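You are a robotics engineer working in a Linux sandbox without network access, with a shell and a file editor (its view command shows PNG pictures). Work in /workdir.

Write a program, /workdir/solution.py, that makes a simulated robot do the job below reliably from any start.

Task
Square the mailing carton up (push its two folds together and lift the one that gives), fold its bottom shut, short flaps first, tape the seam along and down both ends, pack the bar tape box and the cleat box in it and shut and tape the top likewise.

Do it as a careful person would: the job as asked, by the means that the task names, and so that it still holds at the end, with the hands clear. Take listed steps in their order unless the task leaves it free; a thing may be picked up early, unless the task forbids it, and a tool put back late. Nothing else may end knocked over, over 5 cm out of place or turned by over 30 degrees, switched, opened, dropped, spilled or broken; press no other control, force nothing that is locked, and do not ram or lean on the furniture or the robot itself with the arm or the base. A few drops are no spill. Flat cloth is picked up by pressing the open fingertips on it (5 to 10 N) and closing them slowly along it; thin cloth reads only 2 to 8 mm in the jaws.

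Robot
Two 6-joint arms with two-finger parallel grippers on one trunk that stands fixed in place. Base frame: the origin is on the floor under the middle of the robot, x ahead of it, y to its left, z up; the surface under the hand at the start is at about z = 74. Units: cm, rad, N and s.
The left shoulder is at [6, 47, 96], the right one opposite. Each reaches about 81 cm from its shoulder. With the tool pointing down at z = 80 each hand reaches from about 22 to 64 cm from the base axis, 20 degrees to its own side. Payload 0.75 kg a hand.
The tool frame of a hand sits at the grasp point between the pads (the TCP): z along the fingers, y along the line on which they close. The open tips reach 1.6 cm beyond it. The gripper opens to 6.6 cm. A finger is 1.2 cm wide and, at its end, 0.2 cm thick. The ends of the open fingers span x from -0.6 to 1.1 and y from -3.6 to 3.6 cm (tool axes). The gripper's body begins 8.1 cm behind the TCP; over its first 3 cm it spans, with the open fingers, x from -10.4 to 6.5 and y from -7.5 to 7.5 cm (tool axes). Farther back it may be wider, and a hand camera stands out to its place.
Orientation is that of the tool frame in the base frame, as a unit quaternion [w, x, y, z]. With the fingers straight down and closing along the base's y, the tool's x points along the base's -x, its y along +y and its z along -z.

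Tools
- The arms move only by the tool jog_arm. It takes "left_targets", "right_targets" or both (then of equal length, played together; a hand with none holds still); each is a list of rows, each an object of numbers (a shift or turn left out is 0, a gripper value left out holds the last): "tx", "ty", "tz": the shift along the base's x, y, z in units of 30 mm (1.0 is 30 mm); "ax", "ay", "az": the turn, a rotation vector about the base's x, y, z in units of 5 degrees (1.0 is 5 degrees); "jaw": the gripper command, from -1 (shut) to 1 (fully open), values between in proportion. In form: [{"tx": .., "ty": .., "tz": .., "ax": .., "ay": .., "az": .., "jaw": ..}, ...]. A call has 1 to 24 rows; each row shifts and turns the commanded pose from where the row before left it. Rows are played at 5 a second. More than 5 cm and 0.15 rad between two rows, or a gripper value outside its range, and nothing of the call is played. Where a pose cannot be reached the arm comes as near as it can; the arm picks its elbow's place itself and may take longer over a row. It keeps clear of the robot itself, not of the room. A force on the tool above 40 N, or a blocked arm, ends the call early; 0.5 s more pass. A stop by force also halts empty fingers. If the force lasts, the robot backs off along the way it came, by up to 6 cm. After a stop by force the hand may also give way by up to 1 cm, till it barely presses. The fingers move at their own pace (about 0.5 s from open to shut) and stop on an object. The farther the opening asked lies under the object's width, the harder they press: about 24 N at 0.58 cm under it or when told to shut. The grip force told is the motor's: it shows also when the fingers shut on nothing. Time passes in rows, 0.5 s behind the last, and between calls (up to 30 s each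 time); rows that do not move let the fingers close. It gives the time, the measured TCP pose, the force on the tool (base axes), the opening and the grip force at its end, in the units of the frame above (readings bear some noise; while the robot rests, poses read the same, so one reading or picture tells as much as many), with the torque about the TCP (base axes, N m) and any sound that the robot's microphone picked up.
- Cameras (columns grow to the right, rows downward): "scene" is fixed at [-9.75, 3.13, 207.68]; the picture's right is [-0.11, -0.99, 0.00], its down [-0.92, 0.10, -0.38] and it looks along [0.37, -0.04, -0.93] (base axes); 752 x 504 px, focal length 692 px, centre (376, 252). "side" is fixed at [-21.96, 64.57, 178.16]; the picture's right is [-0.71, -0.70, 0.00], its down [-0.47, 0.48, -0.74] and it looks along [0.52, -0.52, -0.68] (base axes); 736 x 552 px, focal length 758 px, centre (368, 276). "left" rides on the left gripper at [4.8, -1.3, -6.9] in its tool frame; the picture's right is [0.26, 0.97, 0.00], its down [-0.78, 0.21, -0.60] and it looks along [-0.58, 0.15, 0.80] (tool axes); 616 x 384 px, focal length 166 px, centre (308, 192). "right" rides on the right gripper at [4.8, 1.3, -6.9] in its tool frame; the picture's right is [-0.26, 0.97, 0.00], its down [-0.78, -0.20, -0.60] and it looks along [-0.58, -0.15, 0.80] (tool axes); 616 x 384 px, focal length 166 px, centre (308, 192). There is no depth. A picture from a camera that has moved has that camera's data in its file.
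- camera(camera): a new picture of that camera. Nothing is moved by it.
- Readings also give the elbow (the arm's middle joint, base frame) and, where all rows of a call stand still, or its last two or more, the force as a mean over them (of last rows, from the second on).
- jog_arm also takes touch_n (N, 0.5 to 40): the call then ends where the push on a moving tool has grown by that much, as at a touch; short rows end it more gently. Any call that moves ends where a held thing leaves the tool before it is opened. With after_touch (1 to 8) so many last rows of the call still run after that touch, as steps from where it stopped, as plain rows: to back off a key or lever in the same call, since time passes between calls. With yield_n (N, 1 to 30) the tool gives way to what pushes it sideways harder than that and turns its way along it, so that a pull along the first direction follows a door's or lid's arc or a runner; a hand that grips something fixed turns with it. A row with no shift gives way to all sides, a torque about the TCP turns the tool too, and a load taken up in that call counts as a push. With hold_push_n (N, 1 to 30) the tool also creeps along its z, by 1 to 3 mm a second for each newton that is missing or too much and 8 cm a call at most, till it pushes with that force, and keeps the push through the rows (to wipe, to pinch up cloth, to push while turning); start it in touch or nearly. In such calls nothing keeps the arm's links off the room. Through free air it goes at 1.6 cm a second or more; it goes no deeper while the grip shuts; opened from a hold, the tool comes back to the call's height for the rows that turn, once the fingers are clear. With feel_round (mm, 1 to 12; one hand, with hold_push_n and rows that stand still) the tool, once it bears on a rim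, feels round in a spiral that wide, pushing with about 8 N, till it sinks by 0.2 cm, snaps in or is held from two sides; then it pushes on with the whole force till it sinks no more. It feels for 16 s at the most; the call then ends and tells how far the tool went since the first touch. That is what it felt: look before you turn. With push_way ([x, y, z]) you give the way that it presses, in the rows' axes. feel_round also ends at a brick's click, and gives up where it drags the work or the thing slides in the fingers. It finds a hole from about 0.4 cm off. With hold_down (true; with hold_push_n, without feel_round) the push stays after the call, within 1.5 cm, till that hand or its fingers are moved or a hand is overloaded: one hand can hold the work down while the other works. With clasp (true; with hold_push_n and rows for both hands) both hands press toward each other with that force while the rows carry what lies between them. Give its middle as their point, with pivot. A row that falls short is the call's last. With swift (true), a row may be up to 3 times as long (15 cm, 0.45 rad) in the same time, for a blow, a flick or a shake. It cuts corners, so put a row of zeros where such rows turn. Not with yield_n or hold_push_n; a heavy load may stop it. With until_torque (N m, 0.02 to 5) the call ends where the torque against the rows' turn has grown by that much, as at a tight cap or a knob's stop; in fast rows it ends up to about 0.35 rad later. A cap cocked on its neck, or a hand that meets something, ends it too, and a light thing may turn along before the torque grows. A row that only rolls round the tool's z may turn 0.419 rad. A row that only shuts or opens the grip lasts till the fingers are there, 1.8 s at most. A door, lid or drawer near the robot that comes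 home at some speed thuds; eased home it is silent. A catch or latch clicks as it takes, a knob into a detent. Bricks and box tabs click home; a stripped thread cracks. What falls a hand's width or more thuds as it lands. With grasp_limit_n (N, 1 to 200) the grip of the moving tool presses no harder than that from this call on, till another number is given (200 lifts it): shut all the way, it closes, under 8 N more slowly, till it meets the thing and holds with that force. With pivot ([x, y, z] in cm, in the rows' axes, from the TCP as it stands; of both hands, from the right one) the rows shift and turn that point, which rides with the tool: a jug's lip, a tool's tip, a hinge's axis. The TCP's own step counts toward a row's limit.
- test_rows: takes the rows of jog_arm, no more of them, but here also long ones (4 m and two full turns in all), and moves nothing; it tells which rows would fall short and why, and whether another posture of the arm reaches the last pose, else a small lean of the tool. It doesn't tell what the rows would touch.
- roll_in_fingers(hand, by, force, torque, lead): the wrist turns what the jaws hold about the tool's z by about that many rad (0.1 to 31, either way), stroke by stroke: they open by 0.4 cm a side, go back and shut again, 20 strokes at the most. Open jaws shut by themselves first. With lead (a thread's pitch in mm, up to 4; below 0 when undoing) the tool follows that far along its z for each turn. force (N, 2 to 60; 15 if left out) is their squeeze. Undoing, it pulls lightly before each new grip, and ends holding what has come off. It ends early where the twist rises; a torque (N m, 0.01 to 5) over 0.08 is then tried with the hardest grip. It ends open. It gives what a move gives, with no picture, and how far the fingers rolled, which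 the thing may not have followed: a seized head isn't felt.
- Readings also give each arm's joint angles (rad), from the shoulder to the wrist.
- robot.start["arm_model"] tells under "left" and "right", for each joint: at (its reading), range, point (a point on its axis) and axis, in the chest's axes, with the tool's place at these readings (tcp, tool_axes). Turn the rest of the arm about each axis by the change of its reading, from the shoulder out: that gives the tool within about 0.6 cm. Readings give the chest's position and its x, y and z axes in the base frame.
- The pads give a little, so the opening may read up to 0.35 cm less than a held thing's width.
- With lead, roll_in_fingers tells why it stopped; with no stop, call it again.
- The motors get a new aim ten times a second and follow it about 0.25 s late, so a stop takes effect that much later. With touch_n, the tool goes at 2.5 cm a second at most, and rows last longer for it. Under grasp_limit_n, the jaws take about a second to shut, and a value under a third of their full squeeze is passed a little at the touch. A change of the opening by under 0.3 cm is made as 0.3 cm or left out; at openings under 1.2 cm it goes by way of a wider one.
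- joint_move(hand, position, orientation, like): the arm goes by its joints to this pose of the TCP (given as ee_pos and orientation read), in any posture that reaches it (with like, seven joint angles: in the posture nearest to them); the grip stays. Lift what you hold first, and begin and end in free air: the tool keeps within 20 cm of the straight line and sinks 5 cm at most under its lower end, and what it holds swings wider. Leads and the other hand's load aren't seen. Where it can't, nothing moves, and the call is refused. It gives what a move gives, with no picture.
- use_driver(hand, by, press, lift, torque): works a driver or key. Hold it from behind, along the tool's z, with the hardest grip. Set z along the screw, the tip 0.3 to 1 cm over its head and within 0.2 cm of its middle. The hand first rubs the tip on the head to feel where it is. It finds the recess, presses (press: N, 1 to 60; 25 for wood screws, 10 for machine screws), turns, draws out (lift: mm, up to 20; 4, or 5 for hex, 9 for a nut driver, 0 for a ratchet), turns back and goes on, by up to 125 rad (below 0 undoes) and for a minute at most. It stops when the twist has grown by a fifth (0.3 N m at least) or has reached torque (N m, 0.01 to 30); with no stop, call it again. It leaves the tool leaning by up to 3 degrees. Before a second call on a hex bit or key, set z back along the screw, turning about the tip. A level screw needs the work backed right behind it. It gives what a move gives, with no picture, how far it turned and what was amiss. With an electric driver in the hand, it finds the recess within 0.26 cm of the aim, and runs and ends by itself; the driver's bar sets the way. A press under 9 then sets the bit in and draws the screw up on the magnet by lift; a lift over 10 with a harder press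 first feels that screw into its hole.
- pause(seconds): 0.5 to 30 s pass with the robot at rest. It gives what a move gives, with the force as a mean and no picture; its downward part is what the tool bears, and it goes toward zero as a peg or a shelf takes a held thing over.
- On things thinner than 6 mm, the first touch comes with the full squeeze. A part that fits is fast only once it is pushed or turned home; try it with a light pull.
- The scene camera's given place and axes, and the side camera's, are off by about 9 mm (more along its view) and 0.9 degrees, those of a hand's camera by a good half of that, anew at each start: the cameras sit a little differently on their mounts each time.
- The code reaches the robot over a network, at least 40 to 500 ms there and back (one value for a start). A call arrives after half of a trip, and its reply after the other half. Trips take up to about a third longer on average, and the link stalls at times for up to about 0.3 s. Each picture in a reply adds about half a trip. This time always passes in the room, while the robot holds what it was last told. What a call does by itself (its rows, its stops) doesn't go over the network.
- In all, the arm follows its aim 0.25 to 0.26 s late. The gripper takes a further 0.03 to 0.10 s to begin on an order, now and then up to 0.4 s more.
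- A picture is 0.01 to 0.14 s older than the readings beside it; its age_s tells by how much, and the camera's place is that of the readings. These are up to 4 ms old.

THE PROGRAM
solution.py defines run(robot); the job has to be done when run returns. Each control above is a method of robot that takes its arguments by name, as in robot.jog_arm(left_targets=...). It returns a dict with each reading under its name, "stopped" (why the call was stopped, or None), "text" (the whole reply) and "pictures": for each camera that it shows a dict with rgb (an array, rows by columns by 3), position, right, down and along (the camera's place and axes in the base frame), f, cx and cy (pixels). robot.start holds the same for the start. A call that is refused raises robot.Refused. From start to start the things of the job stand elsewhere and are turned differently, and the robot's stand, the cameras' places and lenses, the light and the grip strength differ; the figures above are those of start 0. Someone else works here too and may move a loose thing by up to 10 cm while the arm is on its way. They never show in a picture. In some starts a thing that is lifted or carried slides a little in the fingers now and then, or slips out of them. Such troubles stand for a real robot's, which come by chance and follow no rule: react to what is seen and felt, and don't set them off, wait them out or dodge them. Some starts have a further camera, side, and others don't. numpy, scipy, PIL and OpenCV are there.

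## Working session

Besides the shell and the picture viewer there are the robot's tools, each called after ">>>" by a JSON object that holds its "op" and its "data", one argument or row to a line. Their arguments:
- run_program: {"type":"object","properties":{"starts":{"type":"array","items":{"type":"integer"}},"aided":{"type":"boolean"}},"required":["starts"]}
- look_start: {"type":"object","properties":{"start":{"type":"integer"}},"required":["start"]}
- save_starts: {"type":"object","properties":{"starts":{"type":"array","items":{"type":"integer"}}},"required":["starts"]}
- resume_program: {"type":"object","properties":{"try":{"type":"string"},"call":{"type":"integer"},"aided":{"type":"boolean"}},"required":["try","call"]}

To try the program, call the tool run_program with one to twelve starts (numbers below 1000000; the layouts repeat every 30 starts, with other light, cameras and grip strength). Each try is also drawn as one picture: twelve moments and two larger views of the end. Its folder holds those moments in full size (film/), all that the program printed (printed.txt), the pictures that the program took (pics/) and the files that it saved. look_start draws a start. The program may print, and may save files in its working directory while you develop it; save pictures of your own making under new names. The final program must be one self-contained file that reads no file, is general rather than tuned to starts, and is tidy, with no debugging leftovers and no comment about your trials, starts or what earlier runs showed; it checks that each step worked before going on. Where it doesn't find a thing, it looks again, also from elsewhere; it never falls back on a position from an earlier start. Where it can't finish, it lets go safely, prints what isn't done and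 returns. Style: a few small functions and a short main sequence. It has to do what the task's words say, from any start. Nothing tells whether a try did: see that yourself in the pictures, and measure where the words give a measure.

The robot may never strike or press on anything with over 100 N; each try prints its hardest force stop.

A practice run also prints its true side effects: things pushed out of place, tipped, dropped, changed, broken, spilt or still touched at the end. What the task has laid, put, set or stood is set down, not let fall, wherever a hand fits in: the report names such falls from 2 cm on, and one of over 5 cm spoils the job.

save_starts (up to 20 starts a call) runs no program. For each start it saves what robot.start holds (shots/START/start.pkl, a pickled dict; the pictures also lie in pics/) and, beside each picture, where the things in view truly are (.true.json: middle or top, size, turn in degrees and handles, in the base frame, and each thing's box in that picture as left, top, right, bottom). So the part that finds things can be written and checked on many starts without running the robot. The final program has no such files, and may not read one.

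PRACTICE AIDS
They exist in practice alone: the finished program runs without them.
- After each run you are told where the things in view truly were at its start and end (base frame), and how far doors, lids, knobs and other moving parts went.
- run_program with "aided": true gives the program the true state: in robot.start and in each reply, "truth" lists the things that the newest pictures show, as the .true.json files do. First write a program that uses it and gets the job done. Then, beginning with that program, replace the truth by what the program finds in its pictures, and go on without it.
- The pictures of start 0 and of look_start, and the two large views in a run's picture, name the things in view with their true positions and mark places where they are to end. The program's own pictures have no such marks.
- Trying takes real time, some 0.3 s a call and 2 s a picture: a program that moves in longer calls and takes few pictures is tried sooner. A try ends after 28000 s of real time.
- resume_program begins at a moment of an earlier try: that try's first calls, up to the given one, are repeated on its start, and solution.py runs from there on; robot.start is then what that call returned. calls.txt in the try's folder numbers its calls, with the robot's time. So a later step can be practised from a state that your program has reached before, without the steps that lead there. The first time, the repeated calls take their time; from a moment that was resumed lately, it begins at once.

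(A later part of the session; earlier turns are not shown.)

```bash
cd /workdir && cat src/a_base.py
```

```text
"""Squares a flat mailing carton up, tapes its bottom, packs two boxes and tapes its top.

Units are cm, N and degrees, in the robot's base frame. In a carton's own frame x runs
along the seam, y across it and z up from the table.
"""
from contextlib import suppress
from typing import NamedTuple

import cv2
import numpy as np
from scipy.optimize import least_squares
from scipy.spatial.transform import Rotation

TABLE = 74.0
LENGTH, WIDTH, DEPTH, BOARD = 20.0, 14.0, 10.1, 0.35
LONG_FLAP, SHORT_FLAP = 7.0, 6.6
FLAP_REACH = (12.2, 11.8)                   # from the middle of a long and a short wall to the ends of its flaps
OUTSIDE = (10.35, 7.3)                      # from the carton's middle to its outer faces
RIM = {"bottom": 17.15, "top": 10.35}       # height of the walls' upper edge with that end up
BOXES = {"bar tape box": (11.0, 5.2, 5.0), "cleat box": (9.5, 4.8, 3.0)}
GUN = "tape gun"
GUN_GRASP = (0.4, 0.0, 1.6, 24.0)           # as gun_in_hand takes it
ROLLER = np.array([14.15, -5.05, 0.0])      # in the gun's frame: x to the nose, z across it
HANDLE = np.array([-5.5, -1.73, 0.0])
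GUN_WEIGHT = 4.5
GUN_MIDDLE = 2.9                            # height of that frame while the gun lies
OPEN, SHUT, FINGERTIP = 6.6, 0.0, 1.6
SIDES = {"left": 1, "right": -1}
X, Y, Z = np.eye(3)


class Trouble(Exception):
    """A step did not go as it should."""


class Slipped(Trouble):
    """Something left the fingers."""


def require(condition, complaint):
    if not condition:
        raise Trouble(complaint)


# ---------------------------------------------------------------- geometry

def vec(*numbers):
    return np.array(numbers, float)


def sin(degrees):
    return np.sin(np.radians(degrees))


def cos(degrees):
    return np.cos(np.radians(degrees))


def wrap(angle, period=360):
    return (angle + period / 2) % period - period / 2


def exp(rotation_vector):
    return Rotation.from_rotvec(rotation_vector).as_matrix()


def log(rotation):
    return Rotation.from_matrix(rotation).as_rotvec()


def turn(axis, degrees):
    return exp(axis * np.radians(degrees))


def pointing(heading, tilt, roll=0):
    """Tool axes whose fingers lean from straight down by tilt towards the heading."""
    return turn(Z, heading) @ turn(Y, -tilt) @ np.diag([-1.0, 1.0, -1.0]) @ turn(Z, roll)


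class Spot(NamedTuple):
    """Where a thing stands on the table."""
    x: float
    y: float
    yaw: float

    def at(self, x=0.0, y=0.0, z=0.0):
        return vec(self.x, self.y, TABLE) + self.way(x, y, z)

    def way(self, x=0.0, y=0.0, z=0.0):
        return turn(Z, self.yaw) @ vec(x, y, z)

    def moved(self, x=0.0, y=0.0):
        return Spot(*self.at(x, y)[:2], self.yaw)

    def towards(self, other, share):
        return Spot(*(vec(*self) + share * (vec(*other) - vec(*self))))

    def near(self, other, distance, angle=180):
        return np.hypot(self.x - other.x, self.y - other.y) < distance and abs(wrap(self.yaw - other.yaw)) <= angle


class Aim(NamedTuple):
    """A tool pose, with the jaws' opening and the force that the hand is to put on the work."""
    p: np.ndarray
    R: np.ndarray
    jaws: float = None
    push: np.ndarray = np.zeros(3)

    def by(self, shift):
        return self._replace(p=self.p + shift)

    def twisted(self, twist):
        """The pose after a shift and a rotation vector, given as six numbers."""
        return Aim(self.p + twist[:3], exp(twist[3:]) @ self.R)


def tips(point, R, jaws=None, push=np.zeros(3), x=0.0, y=0.0):
    """The aim that brings the fingers' end, or a place x, y on it, to the point."""
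    return Aim(point - R @ vec(x, y, FINGERTIP), R, jaws, push)


# ---------------------------------------------------------------- moving

class Arm:
    """One arm's kinematics, and the lead that its soft, sticking joints need."""
    JOINTS = [0, 1, 3, 4, 5, 6]
    STIFFNESS = vec(68, 200, 300, 26, 75, 22) * 100      # N cm / rad
    STICTION = vec(4.5, 9.5, 6.5, 3, 1.5, 1.5) / 1000     # rad

    def __init__(self, model, chest):
        self.rest, self.limits, points, axes = (np.array(model[key], float)[self.JOINTS]
                                                for key in ("at", "range", "point", "axis"))
        self.points = points + chest
        self.axes = axes / np.linalg.norm(axes, axis=1, keepdims=True)
        self.tool = vec(*model["tcp"]) + chest
        self.tool_axes = Rotation.from_matrix(np.transpose(model["tool_axes"])).as_matrix()
        self.load = 0.0
        self.offsets = np.zeros(6)      # true joint angles less the read ones

    def read(self, reading, q):
        self.reading, self.q = reading, q + self.offsets
        self.jacobian = self.forward(self.q)[2]
        self.pose = reading.twisted(self.jacobian @ self.offsets)

    def forward(self, q):
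        """Tool position, tool axes and Jacobian at the joint angles q."""
        R, shift, points, axes = np.eye(3), np.zeros(3), [], []
        for point, axis, joint in zip(self.points, self.axes, exp(self.axes * (q - self.rest)[:, None])):
            points.append(R @ point + shift)
            axes.append(R @ axis)
            shift, R = shift + R @ (point - joint @ point), R @ joint
        p = R @ self.tool + shift
        return p, R @ self.tool_axes, np.vstack([np.cross(axes, p - points).T, np.transpose(axes)])

    def inverse(self, aim, q):
        """Joint angles for the aim, sought from q on, and how far they leave the tool off it."""
        weights = vec(1, 1, 1, 20, 20, 20)
        for _ in range(50):
            p, R, J = self.forward(q)
            error, J = weights * np.r_[aim.p - p, log(aim.R @ R.T)], weights[:, None] * J
            if np.linalg.norm(error) < 0.02:
                break
            step = np.linalg.solve(J.T @ J + np.eye(6), J.T @ error)
            q = np.clip(q + step * min(1, 0.3 / np.abs(step).max()), *self.limits.T)
        return q, np.linalg.norm(error)

    def posture(self, aim, q):
        """The joint angles for the aim with the wrist bent the usual way."""
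        found = []
        for wrist in [q[3:]] + [(twist, 1.2, roll) for twist in (-1, 1) for roll in (-2, 0, 2)]:
            goal, error = self.inverse(aim, np.r_[q[:3], wrist])
            if error < 0.1 and goal[4] > 0:
                if np.abs(goal - q).max() < 0.7:
                    return goal
                found.append(goal)
        require(found, "a place is out of the arm's reach")
        return min(found, key=lambda g: np.abs(g - q).sum())

    def stretch(self, aim):
        """The distance from the shoulder to the wrist at this aim."""
        return np.linalg.norm(aim.p - 20 * aim.R[:, 2] - self.points[1])

    def lead(self, aim, q, slip):
        """How far the command has to be ahead of the tool, as a shift and a rotation vector."""
        J = self.forward(q)[2]
        return J @ (self.STICTION * slip + J[:3].T @ (aim.push + self.load * Z) / self.STIFFNESS - self.offsets)

    def reset(self):
        """Takes note that the command has been set to the measured pose."""
        self.aim, self.command = self.pose, self.reading
        self.slip, self.bias = np.zeros(6), np.zeros(6)

    def anchor(self):
        """Makes the measured pose the aim, so that the next move makes up for what it is off."""
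        self.aim = self.aim._replace(p=self.pose.p, R=self.pose.R, jaws=None)
        gap = np.r_[self.command.p - self.aim.p, log(self.command.R @ self.aim.R.T)]
        self.bias = gap - self.lead(self.aim, self.q, self.slip)

    def rows(self, aims):
        """One row of jog_arm for each aim, each with the state that it leaves."""
        q, slip, last = self.inverse(self.aim, self.q)[0], self.slip, self.command
        for aim in aims:
            goal, error = self.inverse(aim, q)
            require(error < 1.5, "a way is out of the arm's reach")
            q, slip = goal, np.clip(slip + (goal - q) / 0.002, -1, 1)
            command = aim.twisted(self.lead(aim, q, slip) + self.bias)
            numbers = np.r_[(command.p - last.p) / 3, np.degrees(log(command.R @ last.R.T)) / 5]
            row = dict(zip(("tx", "ty", "tz", "ax", "ay", "az"), numbers.tolist()))
            if aim.jaws is not None:
                row["jaw"] = float(2 * aim.jaws / OPEN - 1)
            last = command
            yield row, (aim, command, slip)


def between(start, goal, share):
    return Aim(start.p + share * (goal.p - start.p), exp(share * log(goal.R @ start.R.T)) @ start.R,
               goal.jaws, start.push + share * (goal.push - start.push))


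def rows_needed(start, goal, step, swing):
    shift = np.linalg.norm(goal.p - start.p) / step + np.linalg.norm(goal.push - start.push) / 3
    return int(max(1, shift + 0.99, np.linalg.norm(log(goal.R @ start.R.T)) / np.radians(swing) + 0.99))


def listed(aims):
    return aims if isinstance(aims, list) else [aims]


class Rig:
    """Both arms, moved along straight lines between aims."""

    def __init__(self, robot):
        self.robot = robot
        chest = vec(*robot.start["chest position"])
        self.arms = {hand: Arm(robot.start["arm_model"][hand], chest) for hand in SIDES}
        self.left, self.right = self.arms["left"], self.arms["right"]
        self.read(robot.start)
        for arm in self.arms.values():
            arm.reset()

    def read(self, reply):
        for hand, arm in self.arms.items():
            w, x, y, z = reply[hand + "_orientation"]
            arm.read(Aim(vec(*reply[hand + "_ee_pos"]), Rotation.from_quat([x, y, z, w]).as_matrix()),
                     vec(*reply[hand + "_joint angles"])[Arm.JOINTS])
            arm.torque = vec(*reply[hand + "_wrist_torque"])
            arm.opening = reply[hand + "_grip_width"]

    def set_offsets(self, offsets):
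        for hand, arm in self.arms.items():
            measured, arm.offsets = arm.q - arm.offsets, offsets[hand]
            arm.read(arm.reading, measured)
            arm.anchor()

    def wait(self, seconds):
        self.read(self.robot.pause(seconds=seconds))

    def move(self, step=3.0, swing=6.0, rest=0, limit=None, **ways):
        """Takes the named hands through their aims together, by at most step and swing a row."""
        ways = {hand: [self.arms[hand].aim] + listed(aims) for hand, aims in ways.items()}
        paths = {hand: [] for hand in ways}
        for i in range(1, max(map(len, ways.values()))):
            legs = {hand: (way + way[-1:] * i)[i - 1:i + 1] for hand, way in ways.items()}
            count = max(rows_needed(*leg, step, swing) for leg in legs.values())
            for hand, leg in legs.items():
                paths[hand] += [between(*leg, (k + 1) / count) for k in range(count)]
        plans = {hand: list(self.arms[hand].rows(path + path[-1:] * rest)) for hand, path in paths.items()}
        options = {} if limit is None else {"grasp_limit_n": limit}
        while all(plans.values()):
            self.play({hand: plan[:24] for hand, plan in plans.items()}, options)
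            plans = {hand: plan[24:] for hand, plan in plans.items()}

    def play(self, plans, options):
        targets = {hand + "_targets": [row for row, _ in plan] for hand, plan in plans.items()}
        try:
            reply = self.robot.jog_arm(**targets, **options)
        except self.robot.Refused as refusal:
            raise Trouble(f"a move was refused: {refusal}")
        self.read(reply)
        for hand, plan in plans.items():
            arm = self.arms[hand]
            arm.aim, arm.command, arm.slip = plan[-1][1]
        if reply["stopped"]:
            for arm in self.arms.values():
                arm.reset()
            raise (Slipped if "left the tool" in reply["stopped"] else Trouble)(reply["stopped"])

    def fly(self, step=3.5, swing=6.5, **ways):
        """A move through free air, in which the wrists turn the way round that their joints allow."""
        paths = {hand: [] for hand in ways}
        for hand, aims in ways.items():
            arm = self.arms[hand]
            last, q = arm.aim, arm.q
            for aim in listed(aims):
                goal = arm.posture(aim, q)
                for share in (0.25, 0.5, 0.75):
                    point = between(last, aim, share)
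                    if np.abs(goal - q).max() > 0.7:
                        point = point._replace(R=arm.forward(q + share * (goal - q))[1])
                    paths[hand].append(point)
                paths[hand].append(aim)
                last, q = aim, goal
        self.move(step, swing, **paths)
        for hand in ways:
            self.arms[hand].anchor()

    def shift(self, hand, by, step=2.0):
        self.move(step, **{hand: self.arms[hand].aim.by(by)._replace(jaws=None, push=np.zeros(3))})

    def touch(self, hand, way, reach):
        """Feels forward in short steps till the tool lags behind its aim, and tells where it then is."""
        arm = self.arms[hand]
        self.shift(hand, 0.4 * way)
        arm.anchor()
        for _ in range(int(reach / 0.3)):
            self.shift(hand, 0.3 * way)
            if (arm.aim.p - arm.pose.p) @ way > 0.45:
                return arm.pose.p
        raise Trouble("the hand finds nothing where it feels")

    def grip(self, hand, jaws, limit=200):
        self.move(rest=4, limit=limit, **{hand: self.arms[hand].aim._replace(jaws=jaws)})
        return self.arms[hand].opening

    def stand_back(self, hands=tuple(SIDES)):
        """Takes the hands up and aside, out of the scene camera's view of the work."""
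        ways = {}
        for hand in hands:
            aim, side = self.arms[hand].aim, SIDES[hand]
            ways[hand] = [Aim(aim.p + vec(0, 3 * side, np.clip(102 - aim.p[2], 0, 14)), aim.R),
                          Aim(vec(30, 40 * side, 103), pointing(-25 * side, 10))]
        self.fly(**ways)
```

```bash
cd /workdir && cat src/b_eye.py
```

```text
# ---------------------------------------------------------------- shapes: lists of (material, corners of a convex part)

def block(xs, ys, zs):
    return np.array([(x, y, z) for x in xs for y in ys for z in zs], float)


def drum(x, y, radius, zs):
    return np.array([(x + radius * cos(a), y + radius * sin(a), z) for a in range(0, 360, 12) for z in zs])


def placed(shape, axes, origin):
    return [(material, corners @ axes.T + origin) for material, corners in shape]


def at_spot(shape, x, y, yaw):
    return placed(shape, turn(Z, yaw), vec(x, y, TABLE))


def box_shape(name):
    """A coloured band and a printed label share the top and the long sides; the ends are coloured."""
    length, width, height = BOXES[name]
    xs, ys, label = (-length / 2, length / 2), (-width / 2, width / 2), 0.43
    shape = [(name, block(xs, (width * (label - 0.5), width / 2), [height])),
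             ("print", block(xs, (-width / 2, width * (label - 0.5)), [height]))]
    for x, y in zip(xs, ys):
        shape += [(name, block([x], ys, (0, height))), (name, block(xs, [y], (label * height, height))),
                  ("print", block(xs, [y], (0, label * height)))]
    return shape


GUN_SHAPE = [(GUN, drum(3.5, 0.9, 3.75, [2.5])), (GUN, block((-15.35, -2.4), (-2.8, -0.66), (-1.5, 1.5))),
             ("tape", drum(3.5, 0.9, 5.3, (-2.4, 2.4)))]
GUN_HEAD = [("tape", np.vstack([drum(3.5, 0.9, 5.8, (-3, 3)), drum(*ROLLER[:2], 2, (-3, 3))]))]
SHAPES = {GUN: placed(GUN_SHAPE, np.eye(3), GUN_MIDDLE * Z), **{name: box_shape(name) for name in BOXES}}


def gun_in_hand(x, y, z, angle):
    """The gun's axes and origin in the tool's frame, with its handle at x, y, z and swung by the angle."""
    axes = np.column_stack([vec(sin(angle), 0, cos(angle)), -Y, vec(cos(angle), 0, -sin(angle))])
    return axes, vec(x, y, z) - axes @ HANDLE


def lying_shape(angle):
    """The carton on its front wall, with the short walls raised by the angle and all flaps straight out."""
    shape, corner = [], vec(-LENGTH / 2, 0, BOARD)
    for slope, length, reach in zip((0, angle, 180, 180 + angle), (LENGTH, WIDTH) * 2, FLAP_REACH * 2):
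        axes = turn(Y, -slope)
        shape += placed([("card", block((inset, length - inset), (-depth, depth), (-BOARD, 0)))
                         for inset, depth in ((-0.08, DEPTH / 2), (0.3, reach))], axes, corner)
        corner = corner + length * axes[:, 0]
    return shape


FLAT_SHAPE = placed(lying_shape(2), np.eye(3), -WIDTH / 2 * X)


def standing_shape(end, flaps, skew=0.0, *leans):
    """The standing carton; its upper flaps are all "open", "long" ones only, these "bent" in, or "shut"."""
    xs, ys, rim = (-OUTSIDE[0], OUTSIDE[0]), (-OUTSIDE[1], OUTSIDE[1]), RIM[end]
    parts = [block(xs, ys, (0, rim + 0.2))]
    if flaps != "shut":
        parts += [block((-9.7, 9.7), [0], (0, LONG_FLAP)) @ turn(X, np.sign(y) * abs(lean)).T + (0, y, rim)
                  for y, lean in zip(ys, leans or (0, 0))]
    if flaps == "open":
        parts += [block([x], (-6.7, 6.7), (rim, rim + SHORT_FLAP)) for x in xs]
    return placed([("card", part) for part in parts], np.column_stack([X, vec(sin(skew), cos(skew), 0), Z]), 0)


# ---------------------------------------------------------------- seeing

def ramp(value, low, high):
    return np.clip((value - low) / (high - low), 0, 1)


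def blur(image, pixels):
    return cv2.GaussianBlur(image, (0, 0), pixels)


def without_letters(image):
    return cv2.morphologyEx(image, cv2.MORPH_CLOSE, np.ones((5, 5)))


def search(score, guess, spread):
    """The parameters within the spread of the guess that score best, by the cross-entropy method."""
    random, guess, size = np.random.default_rng(0), vec(*guess), len(guess)

    def ranked(steps):
        steps = np.clip(steps, -1, 1)
        values = np.array([score(*(guess + step * spread)) - 3 * step @ step for step in steps])
        return steps[np.argsort(-values)], values.max()

    found = []
    for scale, count in ((0.2, 100), (1, 400), (1, 400)):
        mean = ranked(scale * random.uniform(-1, 1, (count, size)))[0][0]
        scatter = np.eye(size) * 400 ** (-2 / size)
        for _ in range(6 + 3 * size):
            steps, value = ranked(random.multivariate_normal(mean, scatter, 40))
            scatter = 0.4 * scatter + 0.6 * (steps[:8] - mean).T @ (steps[:8] - mean) / 8
            mean = steps[:8].mean(axis=0)
        found.append((value, tuple(guess + mean * spread)))
    return max(found)[1]


class View:
    """A picture, as maps of how much each pixel speaks for each material."""

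    def __init__(self, picture, arm, errors, front):
        self.f, self.centre = picture["f"], vec(picture["cx"], picture["cy"]) - 0.5
        self.given = vec(*picture["position"]), np.array([picture[key] for key in ("right", "down", "along")])
        self.hand = (arm.reading.p, arm.jacobian) if arm else (np.zeros(3), np.zeros((6, 6)))
        self.correct(errors)
        self.rgb = picture["rgb"].astype(np.float32)
        levels = np.log(blur(self.rgb, 0.7) + 6)
        levels -= self.table_colour(levels)
        self.light = light = levels.max(axis=2)
        self.redness = red = levels[..., 0] - levels[..., 1]
        self.yellowness = yellow = levels[..., 1] - levels[..., 2]
        neutral = ramp(red + yellow, 0.36, 0.2) * ramp(yellow, -0.14, -0.08) * ramp(red, -0.15, -0.08)
        self.pale = pale = neutral * ramp(light, -0.85, -0.6)
        card, table = ramp(red + yellow, 0.2, 0.36) * ramp(light, -2.0, -1.6), self.over_table(front)
        self.card = card * table
        reddish = ramp(red - yellow, 0.15, 0.3) * ramp(red, 0.16, 0.3) * ramp(light, -1.2, -0.8)
        tape = ramp(yellow, 0.45, 0.65) * ramp(red, 0.1, 0.2) * (1 - reddish)
        matt = ramp(red - yellow, 0.1, 0.05) * ramp(light, -1.3, -0.9)      # glare turns tape and hub pink
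        orange = without_letters(ramp(red, 0.28, 0.42) * ramp(yellow, 0.12, 0.28) * ramp(light, -0.9, -0.5) * table)
        green = without_letters(ramp(red, -0.08, -0.2) * ramp(yellow, 0, 0.1))
        paper = without_letters(light)
        ink = (paper - light) * ramp(paper, -0.9, -0.6) * (1 - orange) * (1 - green)
        self.evidence = {"card": self.card * (0.15 + 0.85 * ramp(blur(pale, 5), 0.02, 0.1)) - pale,
                         GUN: reddish - 0.5 * matt,
                         "tape": tape - 0.5 * (reddish + (1 - tape) * matt),
                         "cleat box": orange - 0.4 * (1 - orange) * pale,
                         "bar tape box": green - 0.4 * (1 - green) * (pale + card),
                         "print": 0.5 * (ramp(blur(ink, 2), 0.02, 0.1) - orange - green)}

    def correct(self, errors):
        """Sets the camera off its given place by the errors of its mount (shift, turn) and of its arm's joints."""
        (position, axes), (tool, jacobian) = self.given, self.hand
        shift, spin = np.split(jacobian @ errors[6:], 2)
        self.position = tool + shift + exp(spin) @ (position + errors[:3] @ axes - tool)
        self.axes = exp(-errors[3:6]) @ axes @ exp(-spin)

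    def over_table(self, front):
        """Where the picture does not show the floor in front of the table, which is as brown as card."""
        rows, columns = np.indices(self.light.shape)
        rays = np.dstack([columns - self.centre[0], rows - self.centre[1], np.full_like(self.light, self.f)]) @ self.axes
        return (self.position[0] - front - 1) * -rays[..., 2] + (self.position[2] - TABLE) * rays[..., 0] > 0

    def table_colour(self, levels):
        """The colour of the bare table: of all that lies on it or hides it, it has the most blue."""
        colours = self.sample(levels, block(range(32, 56), range(-62, 34), [TABLE]))[0]
        require(len(colours) > 20, "the table is not in the picture")
        return np.median(colours[colours[:, 2] >= np.percentile(colours[:, 2], 85)], axis=0)

    def project(self, points):
        rays = (points - self.position) @ self.axes.T
        return self.centre + self.f * rays[..., :2] / np.maximum(rays[..., 2:], 0.5)

    def sample(self, image, points):
        """The image's values at those of the points that are in the picture, and these points."""
        pixels = np.rint(self.project(points)).astype(int)
        seen = ((pixels >= 0) & (pixels < image.shape[1::-1])).all(axis=1)
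        return image[pixels[seen, 1], pixels[seen, 0]], points[seen]

    def patch(self, image, spot, xs, ys, zs):
        """The image's median over a rectangle that is given in a spot's frame."""
        values = self.sample(image, spot.at() + block(*(np.linspace(min(k), max(k), 7) for k in (xs, ys, zs)))
                             @ turn(Z, spot.yaw).T)[0]
        require(len(values), "a place is not in the picture")
        return np.median(values)

    def labels(self, shape):
        """The part of the picture that a shape lies in, and there the number of the part seen, from 1."""
        outlines = [np.clip(self.project(corners), -2000, 2000) for _, corners in shape]
        low = np.clip(np.vstack(outlines).min(axis=0), 0, np.subtract(self.light.shape[::-1], 1)).astype(int)
        high = np.clip(np.vstack(outlines).max(axis=0) + 2, low + 1, self.light.shape[::-1]).astype(int)
        labels = np.zeros((high - low)[::-1], np.uint8)
        for i in np.argsort([-np.linalg.norm(corners.mean(axis=0) - self.position) for _, corners in shape]):
            hull = cv2.convexHull(np.rint(8 * (outlines[i] - low)).astype(np.int32))
            cv2.fillConvexPoly(labels, hull, int(i) + 1, shift=3)
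        return np.s_[low[1]:high[1], low[0]:high[0]], labels

    def agreement(self, shape):
        """The evidence for a shape, summed over its pixels."""
        window, labels = self.labels(shape)
        return sum(self.evidence[material][window][labels == i + 1].sum() for i, (material, _) in enumerate(shape))

    def mean_agreement(self, shape):
        return self.agreement(shape) / max(np.count_nonzero(self.labels(shape)[1]), 500)

    def ignore(self, shape):
        window, labels = self.labels(shape)
        for evidence in self.evidence.values():
            evidence[window][labels > 0] = 0

    def card_edges(self):
        """Where card meets the bare table, to a fraction of a pixel."""
        blue, square = blur(self.rgb[..., 2], 0.5), np.ones((5, 5))
        high, low = cv2.dilate(blue, square), cv2.erode(blue, square)
        near = (cv2.dilate(self.pale, square) > 0.9) & (cv2.dilate(self.card, np.ones((7, 7))) > 0.9)
        level, found = blue - (high + low) / 2, []
        for step in ((1, 0), (0, 1)):
            onward = np.roll(level, np.negative(step), (1, 0))
            crossing = near & (low < 0.7 * high) & (level * onward < 0) & (abs(level - onward) > 0.2 * (high - low))
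            share = level[crossing] / (level - onward)[crossing]
            found.append(np.argwhere(crossing)[:, ::-1] + np.outer(share, step))
        return np.vstack(found)

    def outside(self, shape, pixels):
        """How far the pixels lie outside the shape's outline."""
        distances = []
        for _, corners in shape:
            hull = cv2.convexHull(self.project(corners).astype(np.float32), returnPoints=False)[:, 0]
            hull = self.project(corners[hull])
            normals = (np.roll(hull, -1, axis=0) - hull)[:, ::-1] * (1, -1)
            normals /= np.linalg.norm(normals, axis=1, keepdims=True) + 1e-9
            distances.append((pixels @ normals.T - (hull * normals).sum(axis=1)).max(axis=1))
        return np.min(distances, axis=0)

    def support(self, shape):
        """The share of the shape's outline along which card meets the bare table."""
        outline = 3.9 * np.sqrt(np.count_nonzero(self.labels(shape)[1]))
        return np.count_nonzero(np.abs(self.outside(shape, self.card_edges())) < 2) / max(outline, 200)


class Eye:
    """Finds things in new pictures. A search that finds nothing gives None."""
    CAMERAS = ("scene", "left", "right")
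    HAND_SCATTER = np.r_[[0.35] * 3, np.radians([0.35, 0.35, 0.35, 1, 0.3, 0.3, 2.2, 1.5, 1.5])]
    SCENE_SCATTER = np.r_[0.6, 0.6, 1.2, np.radians([0.7] * 9)]

    def __init__(self, robot, arms):
        self.robot, self.arms = robot, arms
        self.errors = {camera: np.zeros(12) for camera in self.CAMERAS}
        self.front = 15.0       # the x of the table's front edge
        self.last_seen = {}

    def look(self, camera="scene"):
        picture = self.robot.camera(camera=camera)["pictures"][camera]
        return View(picture, self.arms.get(camera), self.errors[camera], self.front)

    def calibrate(self, views, flat):
        """Finds the errors of cameras and joints with which all views show the flat carton at one spot."""
        scatter = np.r_[self.SCENE_SCATTER, self.HAND_SCATTER, self.HAND_SCATTER, 3, 3, 5]
        edges, values = [view.card_edges() for _, view in views], np.zeros(len(scatter))

        def gaps(values, edges):
            errors = dict(zip(self.CAMERAS, np.split((values * scatter)[:-3], 3)))
            carton = at_spot(FLAT_SHAPE, *(flat + (values * scatter)[-3:]))
            for (camera, view), pixels in zip(views, edges):
                view.correct(errors[camera])
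                yield view.outside(carton, pixels) + 0.2

        def misfit(values, edges, tolerance):
            ratio = np.concatenate(list(gaps(values, edges))) / tolerance
            return np.r_[0.4 * np.sign(ratio) * np.sqrt(np.log1p(ratio ** 2)), values]

        for tolerance in (12, 6, 3, 1.5, 0.8, 0.6):
            near = [pixels[np.abs(gap) < 3 * tolerance + 1] for pixels, gap in zip(edges, gaps(values, edges))]
            near = [pixels[::1 + len(pixels) // 200] for pixels in near]
            values = least_squares(misfit, values, max_nfev=5, args=(near, tolerance)).x
        shares = [np.sum(np.abs(gap) < 1) / (np.sum(np.abs(gap) < 4) + 20) for gap in gaps(values, edges)]
        self.debug = np.round(shares, 2), (values * scatter)[-3:]
        require(np.percentile(shares, 20) > 0.5, "the cameras do not agree on the carton")
        self.errors = dict(zip(self.CAMERAS, np.split((values * scatter)[:-3], 3)))

    def find_front(self):
        view, xs = self.look(), np.arange(10, 40, 0.5)
        bare = vec(*(np.mean(np.r_[0, view.sample(view.pale, block([x], range(-45, 30), [TABLE]))[0]]) for x in xs))
        self.front = xs[np.argmax(np.minimum.accumulate(bare[::-1])[::-1] > 0.5 * bare[-10:].min())]

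    def thing(self, camera, name, guess, reach):
        """The spot of a box or the gun within reach of the guess."""
        view, shape, steps = self.look(camera), SHAPES[name], np.arange(-reach, reach + 1)
        if name != GUN:
            view.ignore(at_spot(placed(GUN_HEAD, np.eye(3), GUN_MIDDLE * Z), *self.last_seen[GUN]))
        carton, spot = self.last_seen["carton"]
        if carton[0][1][:, 2].max() > 10:
            view.ignore(at_spot(carton, *spot))
        points = guess.at(z=4) + block(steps, steps, [0])
        colour, points = view.sample(blur(view.evidence[name], 4), points[np.abs(points[:, 0] - 42) < 20])
        starts, spread = [guess[:2]], (min(reach, 8), min(reach, 8), 90)
        for point in points[np.argsort(-colour)][:np.count_nonzero(colour > 0.25)]:
            if len(starts) < 4 and np.linalg.norm(starts - point[:2], axis=1).min() > 8:
                starts.append(point[:2])
        spots = [search(lambda *spot: view.agreement(at_spot(shape, *spot)), (*start, guess.yaw + half_turn), spread)
                 for start in starts for half_turn in (0, 180)]
        x, y, yaw = max(spots, key=lambda spot: view.agreement(at_spot(shape, *spot)))
        spot = Spot(x, y, wrap(yaw))
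        self.debug = view, at_spot(shape, *spot), view.mean_agreement(at_spot(shape, *spot))
        if view.mean_agreement(at_spot(shape, *spot)) > 0.25:
            self.last_seen[name] = spot
            return spot

    def held_gun(self):
        """The gun's axes and origin in the right tool's frame."""
        view, hand = self.look("right"), self.arms["right"].pose

        def shape(*grasp):
            return placed(placed(GUN_SHAPE, *gun_in_hand(*grasp)), hand.R, hand.p)

        grasp = search(lambda *grasp: view.agreement(shape(*grasp)), GUN_GRASP, (2.5, 0.4, 3, 20))
        self.debug = view, shape(*grasp), view.mean_agreement(shape(*grasp)), grasp
        require(view.mean_agreement(shape(*grasp)) > 0.2, "the gun does not sit right in the hand")
        return gun_in_hand(*grasp)

    def carton(self, views, shape, guesses, spread, support):
        """The parameters of the carton's shape: its spot, then those that the shape takes."""
        def carton(x, y, yaw, *more):
            return at_spot(shape(*more), x, y, yaw)

        def score(*values):
            return sum(view.agreement(carton(*values)) for view in views)

        for _ in range(3):
            values = max((search(score, guess, spread) for guess in guesses), key=lambda values: score(*values))
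            if np.all(np.abs(np.subtract(values, guesses[0]))[:3] < 0.6 * vec(*spread[:3])):
                break
            guesses = [(*values[:3], *guess[3:]) for guess in guesses]
        self.debug = views[0], carton(*values), max(view.support(carton(*values)) for view in views), values
        if max(view.support(carton(*values)) for view in views) >= support:
            self.last_seen["carton"] = shape(*values[3:]), Spot(*values[:3])
            return Spot(*values[:3]), *values[3:]

    def flat(self, camera, guess, reach=14):
        """The middle of the flat carton; the slits between its upper flaps tell which way round it lies."""
        view = self.look(camera)
        found = self.carton([view], lambda: FLAT_SHAPE, [guess], (reach, reach, 90), 0.5)
        if found:
            slits = [min(view.patch(view.light, found[0], [x + dx], (y, y + 4), [1.1])
                         for dx in np.arange(-1, 1.1, 0.15) for y in (-10.5, 6.5)) for x in (-3, 3)]
            self.debug += (slits,)
            return found[0]._replace(yaw=wrap(found[0].yaw + 90 + 180 * (slits[1] < slits[0] - 0.15)) - 90)

    def lying(self, camera, guess):
        """The spot of the carton's lowest wall and the angle of its short walls."""
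        return self.carton([self.look(camera)], lambda angle: lying_shape(max(angle, 2)),
                           [(*guess, angle) for angle in (5, 40, 75)], (14, 14, 35, 20), 0.5)

    def standing(self, camera, guess, end, flaps):
        give = {"open": [25] * (end == "bottom"), "bent": [0, 90, 90]}.get(flaps, [])
        found = self.carton([self.look(camera)], lambda *more: standing_shape(end, flaps, *more),
                            [(*guess, *np.zeros(len(give)))], (14, 14, 45, *give), 0.3)
        return found and found[0]

    def under_gun(self, guess, end, gun):
        """The shut carton's spot, which has changed little, while the gun hides a part of it."""
        views, hand = [self.look("scene"), self.look("right")], self.arms["right"].pose
        for view in views:
            view.ignore(placed(placed(GUN_HEAD, *gun), hand.R, hand.p))
        return self.carton(views, lambda: standing_shape(end, "shut"), [guess], (3, 3, 8), 0)[0]

    def unmoved(self):
        """Whether the carton fits the scene picture about as well where it was last seen as anywhere near."""
        view, (shape, spot) = self.look(), self.last_seen["carton"]
        best = Spot(*search(lambda *spot: view.agreement(at_spot(shape, *spot)), spot, (12, 12, 25)))
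        self.debug = view, at_spot(shape, *best), view.support(at_spot(shape, *best)), view.support(at_spot(shape, *spot)), np.subtract(best, spot)
        return best.near(spot, 1.5, 5) or view.support(at_spot(shape, *best)) < view.support(at_spot(shape, *spot)) + 0.15

    def covered(self, carton, end):
        """Level flaps catch the light, while the inside that open ones leave bare is dark."""
        view = self.look()
        lights = [max(view.patch(view.light, carton, (4.5 * side, 8 * side), (y, y + 3), [RIM[end]]) for y in (-6, -1.5, 3))
                  for side in (-1, 1)]
        self.debug = lights
        return min(lights) > -0.85

    def taped(self, camera, carton, places):
        """Whether the seam's line is more richly coloured than the card beside it at all places (xs, zs)."""
        view = self.look(camera)
        gains = [view.patch(view.yellowness, carton, xs, (-1, 1), zs)
                 - max(view.patch(view.yellowness, carton, xs, ys, zs) for ys in ((-6, -4.5), (4.5, 6))) for xs, zs in places]
        self.debug = gains
        return min(gains) > 0.12

    def packed(self, name, carton):
        """Whether the left hand sees the box's colour inside the carton."""
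        view = self.look("left")
        inside = carton.at() + block(np.arange(-9, 9, 0.5), np.arange(-6, 6, 0.5), [3]) @ turn(Z, carton.yaw).T
        red = view.sample(view.redness, inside)[0]
        self.debug = np.percentile(red, (2, 5, 10, 50, 90, 95, 98)), len(red)
        return np.count_nonzero(red > 0.5 if name == "cleat box" else red < -0.15) > 15
```

```bash
cd /workdir && wc src/c_job.py && sed -n 1,330p src/c_job.py
```

```text
  611  3435 30358 src/c_job.py


# ---------------------------------------------------------------- the job

def both(aims):
    """Ways for the two hands from a function of the hand's side, +1 or -1."""
    return {hand: aims(side) for hand, side in SIDES.items()}


def gun_raised(gun, angle):
    """The right hand's aim on the gun's handle, raised by the angle while the nose stays on the table."""
    point = gun.at(*HANDLE[:2], GUN_MIDDLE + 1.1) + gun.way(20 * (1 - cos(angle)), 0, 20 * sin(angle))
    return Aim(point, pointing(gun.yaw + 180, -0.45 * angle))


def lookout(hand, point, distance=27):
    """An aim from which the hand's camera looks down on the point."""
    R = pointing(np.degrees(np.arctan2(point[1] - 47 * SIDES[hand], point[0] - 6)), 25)
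    return Aim(point - R @ vec(2, 0, distance), R, OPEN)


class Job:
    """The steps of the job. Each begins with a look, so that it can be tried again after a mishap."""
    CALIBRATION_POSES = {"left": [(37, 7, 96, -70, 55, 40), (46, 4, 93, -100, 60, -10), (37, -13, 94, -70, 45, 30),
                                  (44, 7, 93, -80, 50, -120), (24, -5, 104, -30, 35, 0)],
                         "right": [(30, -6, 92, -40, 55, -30), (32, -28, 96, 20, 35, 30), (35, -29, 97, 50, 45, -20),
                                   (46, -25, 97, 110, 10, -60), (40, -54, 96, 80, 50, 80)]}

    def __init__(self, robot):
        self.rig = Rig(robot)
        self.eye = Eye(robot, self.rig.arms)
        self.carton = Spot(44, -10, -90)
        self.end = self.flaps = None        # of the standing carton: the end that is up, and its flaps' state
        self.things = dict.fromkeys(SHAPES)
        self.gun_home = self.gun_grasp = self.parking = None
        self.held = None                    # the hand that carries something, and how to put that down

    def recover(self):
        """Puts down what a hand still holds and takes both hands out of the way."""
        rig, held, self.held = self.rig, self.held, None
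        with suppress(Trouble):
            rig.wait(1)
            if held and rig.arms[held[0]].opening > 1:
                held[1]()
        rig.right.load = 0.0
        for hand, arm in rig.arms.items():
            with suppress(Trouble):
                rig.grip(hand, max(3.3, min(OPEN, arm.opening + 2)))
                rig.shift(hand, 2 * Z - 3 * arm.aim.R[:, 2])
        for hand in SIDES:
            with suppress(Trouble):
                rig.stand_back([hand])

    # ---- looking

    def see(self, finder, *details):
        """What the finder makes of the carton in the scene picture, or else in a hand's."""
        found = finder("scene", self.carton, *details)
        for hand in ("right", "left"):
            if not found and self.rig.arms[hand].aim.p[2] > 100:
                self.rig.fly(**{hand: lookout(hand, self.carton.at(z=12 if self.end else 3), 30)})
                found = finder(hand, self.carton, *details)
                self.rig.stand_back([hand])
        require(found, "the carton is not to be seen as it should be")
        return found

    def locate(self):
        self.carton = self.see(self.eye.standing, self.end, self.flaps)

    def approach(self, **ways):
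        """Flies to the carton and makes sure that nobody has moved it meanwhile."""
        self.rig.fly(**ways)
        require(self.eye.unmoved(), "the carton has been moved")

    def seek(self, name):
        """Finds a box or the gun anywhere on the table, in the end with the hand that is to take it."""
        hand = "right" if name == GUN else "left"
        guess = self.eye.thing("scene", name, Spot(44, -15, 0), 55)
        for place in [guess] * bool(guess) + [Spot(44, y, 0) for y in {"left": (25, 5), "right": (-54, -35)}[hand]]:
            with suppress(Trouble):
                self.rig.fly(**{hand: lookout(hand, place.at())})
                self.things[name] = self.eye.thing(hand, name, place, 20)
            if self.things[name]:
                return
        raise Trouble(f"the {name} is not to be seen")

    def reach_for(self, name, hand, grasp):
        """Comes down over a thing, looking again and again, and gives the aim to grasp it."""
        for _ in range(4):
            if not self.things[name]:
                self.seek(name)
            for height, reach in ((11, 12), (5, 3)):
                believed = self.things[name]
                aim = grasp(believed)
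                self.rig.fly(**{hand: aim.by(height * (Z - aim.R[:, 2]) / 2)._replace(jaws=OPEN)})
                seen = self.things[name] = self.eye.thing(hand, name, believed, reach)
                if not (seen and seen.near(believed, 2, 12)):
                    self.rig.shift(hand, (13 - height) * Z)
                    break
            else:
                return grasp(seen)
        raise Trouble(f"the {name} does not stay in its place")

    # ---- getting ready

    def survey(self):
        """Finds the carton, learns from it how far cameras and joints are off, and finds the rest."""
        rig, eye, views = self.rig, self.eye, []
        aside = both(lambda side: Aim(vec(12, 20 * side, 104), pointing(-78 * side, 0), OPEN))
        rig.fly(**aside)
        self.carton = self.see(eye.flat, 30)
        for hand, poses in self.CALIBRATION_POSES.items():
            for pose in poses:
                rig.fly(**{hand: Aim(vec(*pose[:3]), pointing(*pose[3:]))})
                views.append((hand, eye.look(hand)))
            rig.fly(**{hand: [lookout(hand, vec(40, 20 * SIDES[hand], TABLE + 3)), aside[hand]]})
        require(eye.unmoved(), "the carton has been moved")
        eye.calibrate(views + [("scene", eye.look())], self.carton)
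        rig.set_offsets({hand: eye.errors[hand][6:] for hand in SIDES})
        eye.find_front()
        self.parking = {"cleat box": Spot(35.5, 28, -90), "bar tape box": Spot(min(52, eye.front + 31), 28, -90)}
        self.seek(GUN)
        self.gun_home = self.things[GUN]
        for name in BOXES:
            self.things[name] = eye.thing("scene", name, Spot(44, -15, 0), 55)
        rig.stand_back()

    def take_box(self, name, least_tilt=0, ahead=0.0):
        """Lifts a box with the left hand; gives the hand's aim for it as a function of where it is to be."""
        rig = self.rig

        def lengthwise(box):
            return box._replace(yaw=wrap(box.yaw + 45, 180) - 45)

        def grasp(box):
            """The most upright grasp across the box that the arm reaches with ease."""
            aims = [tips(lengthwise(box).at(ahead, 0, BOXES[name][2] - 1.4), pointing(lengthwise(box).yaw, tilt))
                    for tilt in range(least_tilt, 55, 5)]
            return next((aim for aim in aims if rig.left.stretch(aim) < 57), aims[-1])

        def holding(spot, z, roll=0):
            axes = turn(Z, spot.yaw) @ turn(X, roll)
            return Aim(spot.at(z=z) + axes @ offset, axes @ turn(Z, -box.yaw) @ hand.R)

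        def park():
            rig.fly(left=[rig.left.aim.by((102 - rig.left.aim.p[2]) * Z), holding(self.parking[name], 7)])
            self.set_down(name, holding)

        rig.move(1.5, left=self.reach_for(name, "left", grasp))
        require(2.5 < rig.grip("left", SHUT, limit=12) < 5.9, f"the {name} is not in the hand")
        box, hand = lengthwise(self.things[name]), rig.left.pose
        self.held, self.things[name] = ("left", park), None
        offset = (turn(Z, -box.yaw) @ (hand.p - box.at())) * (1, 0, 1)
        rig.shift("left", 8 * Z - 3 * hand.R[:, 2] * (1, 1, 0))
        return holding

    def set_down(self, name, holding):
        rig, place = self.rig, self.parking[name]
        rig.move(1.5, left=holding(place, 2))
        rig.move(0.5, left=holding(place, -0.3))
        rig.grip("left", OPEN)
        self.held = None
        rig.shift("left", 9 * Z)
        self.things[name] = self.eye.thing("left", name, place, 10)

    def clear_table(self):
        """Takes the boxes out of the way of the work."""
        for name, place in self.parking.items():
            if not (self.things[name] and self.things[name].near(place, 3)):
                holding = self.take_box(name)
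                self.rig.fly(left=holding(place, 7))
                self.set_down(name, holding)
        self.rig.stand_back(["left"])

    # ---- squaring the carton up

    def slide_flat(self, goal):
        """Shifts the flat carton under the right hand's fingertips."""
        R = pointing(45, 0)
        start, end = (tips(Spot(spot.x, spot.y, self.carton.yaw).at(2.5, 0, 1.0), R, OPEN)
                      for spot in (self.carton, goal))
        self.approach(right=start.by(5 * Z))
        drag = 1.5 * (end.p - start.p) / np.linalg.norm(end.p - start.p) - 7 * Z
        self.rig.move(1.2, right=[start, start._replace(push=-7 * Z), end._replace(push=drag), end.by(4 * Z)])
        self.carton = goal._replace(yaw=self.carton.yaw)
        self.rig.stand_back(["right"])

    def turn_flat(self, goal):
        """Turns the flat carton under a fingertip of each hand."""
        angle = np.clip(goal.yaw - self.carton.yaw, -42, 42)

        def aim(side, share, lift=0.0, push=0):
            heading = 90 + angle * (share - 0.5)
            middle = self.carton.towards(goal, share).at(z=1.0 + lift)
            R = turn(Z, angle * (share - 0.5)) @ pointing(-90 * side, 5)
            return tips(middle + 10 * side * vec(cos(heading), sin(heading), 0), R, SHUT, -push * Z)

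        self.approach(**both(lambda side: aim(side, 0, 5)))
        self.rig.move(1.0, **both(lambda side: [aim(side, 0)] + [aim(side, s, push=6) for s in (0, 0.33, 0.67, 1)]
                                  + [aim(side, 1, 4)]))
        self.carton = goal._replace(yaw=self.carton.yaw + angle)
        self.rig.stand_back()

    def lay_flat_straight(self):
        turning_place, place = Spot(39, -4, -90), Spot(max(44.5, self.eye.front + 15.5), -9, -90)
        for _ in range(10):
            self.carton = self.see(self.eye.flat)
            if abs(self.carton.yaw + 90) <= 7:
                if self.carton.near(place, 1.5):
                    return
                self.slide_flat(place)
            elif self.carton.near(turning_place, 3):
                self.turn_flat(turning_place)
            else:
                self.slide_flat(turning_place)
        raise Trouble("the flat carton does not come to its place")

    def loosen(self, front):
        """Holds the lower layer down by its longer flap and lifts the right fold off its dead point."""
        rig = self.rig
        pin_axes, wedge_axes = pointing(front.yaw + 90, 48, 90), pointing(front.yaw + 180, 55, 90)

        def pin(y, z):
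            return tips(front.at(-3.5, y, z), pin_axes, OPEN, y=-3.5 * np.sign(pin_axes[2, 1]))

        def wedge(x, z):
            return tips(front.at(x, -10.8, z), wedge_axes, OPEN, y=-3.5 * np.sign(wedge_axes[2, 1]))

        self.approach(left=[pin(-12, 14), pin(-13.6, 3.5)], right=[wedge(26, 14), wedge(26, 3.5)])
        rig.move(1.0, left=pin(-13.6, 1.8), right=wedge(26, 1.8))
        table = rig.touch("left", -Z, 3.5)[2]
        wedge_height = (rig.touch("right", -Z, 3.5) - wedge(26, 0).p)[2]
        rig.fly(0.8, left=pin(-13.6, 2), right=wedge(26, wedge_height + 1))
        for y in (-13.4, -13.2, -13, -12.7, -12.4, -12, -11.6, -11.2):
            aim = pin(y, 0)
            aim.p[2] = rig.left.aim.p[2] + 0.7 * (table + 0.65 - rig.left.pose.p[2])
            rig.move(0.4, left=aim)
        lightly = rig.left.aim
        rig.shift("left", front.way(0, 0.3, -1.2), 0.4)
        require(0.12 < rig.left.pose.p[2] - table < 0.7, "the finger is not on the lower flap")
        rig.move(0.7, right=[wedge(x, z + wedge_height) for x, z in ((25, 0.1), (22.6, 0.1), (22.1, 1.2), (21.1, 5.2), (19.4, 8.2))])
        rig.wait(2)
        rig.move(1.0, right=[wedge(21.5, 3.5), wedge(27, 3)])
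        rig.move(0.8, left=[lightly.by(0.3 * Z), lightly.by(front.way(0, -2.5, 0.6))])
        rig.fly(left=[rig.left.aim.by(3 * Z), pin(-13, 14)], right=wedge(28, 10))

    def push_folds(self, front, start):
        """Pushes the folds together and lifts the right one, on past square, as the corners spring back."""
        rig, found, front = self.rig, front, front._replace(y=min(front.y - 1, -7))

        def stop(angle, push=4):
            """The left fingers at the foot of the left wall; they duck as it leans over them."""
            z, tilt = np.interp(angle, (80, 104), (0, 2.3)), np.interp(angle, (55, 104), (42, 67))
            return tips(front.at(z * cos(angle) / sin(angle) - LENGTH / 2 - 0.3, 0, z),
                        pointing(front.yaw, tilt), OPEN, front.way(push), x=0.6)

        def fold(angle, push=4, out=0.0):
            """The right fingers with their sides on the right fold, leaning as the right wall does."""
            tilt = np.interp(angle, (55, 70, 100, 130), (12, 8, -17, -8))
            drop = np.interp(angle, (30, 60, 100, 135), (2.5, 2.2, 2.5, 3.0))
            x = LENGTH / 2 + 0.2 + out + WIDTH * cos(angle) - drop * np.tan(np.radians(min(tilt, 90 - angle)))
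            return tips(front.at(x, 0, max(1.5, WIDTH * sin(angle) - drop)),
                        pointing(front.yaw + 180, tilt), OPEN, front.way(-push), x=-0.6)

        behind = stop(start, 0).by(vec(0, found.y - front.y + 2, 0))
        self.approach(left=[behind.by(6 * Z), behind.by(2.5 * Z)], right=fold(start, 0, 3).by(9 * Z))
        table = (rig.touch("left", -Z, 4) - behind.p) * Z
        rig.fly(0.8, left=behind.by(table + 0.8 * Z))
        rig.move(0.7, left=[behind.by(table + 0.1 * Z), stop(start, 1).by(table + 0.1 * Z)])
        rig.move(1.0, right=[fold(start, 0, 3), fold(start, 0)])
        angles = np.linspace(start, 133, 12)
        rig.move(0.7, left=[stop(angle).by(table - 0.2 * Z) for angle in angles], right=[fold(angle) for angle in angles])
        rig.wait(3)
        rig.move(1.0, left=[stop(110, 0).by(table + front.way(-out, 0, up)) for out, up in ((2, 0), (5, 1), (6, 4))],
                 right=[fold(105, 0, 1).by(Z), fold(90, 0, 3).by(4 * Z), fold(90, 0, 5).by(8 * Z)])

    def square_up(self):
        for _ in range(7):
            self.carton, angle = self.see(self.eye.lying)
            if angle > 82:
                return
            if angle > 4.5:
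                self.push_folds(self.carton, angle + 3 * (angle < 12))
            else:
                self.carton = self.carton.moved(WIDTH / 2)
                self.lay_flat_straight()
                self.carton = self.carton.moved(-WIDTH / 2)
                self.loosen(self.carton)
            self.rig.stand_back()
        raise Trouble("the carton does not get square")

    def stand_up(self):
        """Takes the lying carton by a bottom flap and stands it on its top flaps."""
        rig, lying = self.rig, self.see(self.eye.lying)[0]
        heading = np.interp(lying.x, (42, 44.5), (34, 24))
        R, point = pointing(heading, 90, -90), lying.at(3, -10.7, WIDTH + 0.4)
        self.approach(right=[Aim(vec(28, -22, 100), pointing(heading, 55, -90), OPEN), Aim(point - 4.5 * R[:, 2], R)])
        rig.move(1.5, right=Aim(point, R))
        require(rig.grip("right", SHUT) > 0.1, "the flap is not in the hand")
        goal = Spot(40, min(lying.y, -7.5), lying.yaw)
        edge, middle = lying.at(0, DEPTH / 2 + LONG_FLAP), lying.at(z=WIDTH / 2 + 0.2)
        path = []
        for angle in range(10, 91, 10):
            tip = turn(lying.way(-1), angle)
            centre = lying.towards(goal, angle / 90).at(z=(tip @ (middle - edge))[2] + np.interp(angle, (40, 90), (0.6, 2)))
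            path.append(Aim(centre + tip @ (point - middle), tip @ R))
        rig.move(2.0, right=path)
        rig.shift("right", -2 * Z, 0.7)
        rig.grip("right", 3.3)
        rig.shift("right", 4.5 * Z - 3 * Y)
        rig.stand_back(["right"])
        self.carton, self.end, self.flaps = goal._replace(yaw=goal.yaw + 180), "bottom", "open"
        self.locate()

    # ---- shutting an end

    def swing(self, goal):
        """Carries the carton to a place by one of its upright long flaps."""
        rig = self.rig

        def aim(spot, lift):
            return Aim(spot.at(-4, WIDTH / 2, RIM[self.end] + 5.5 + lift), pointing(spot.yaw, 10, 180))

        for _ in range(4):
            self.locate()
            if self.carton.near(goal, 2.5, 7):
                return
            self.approach(right=aim(self.carton, 5)._replace(jaws=4.5))
            rig.move(1.5, right=aim(self.carton, 0))
            require(rig.grip("right", SHUT) > 0.1, "the flap is not in the hand")
```

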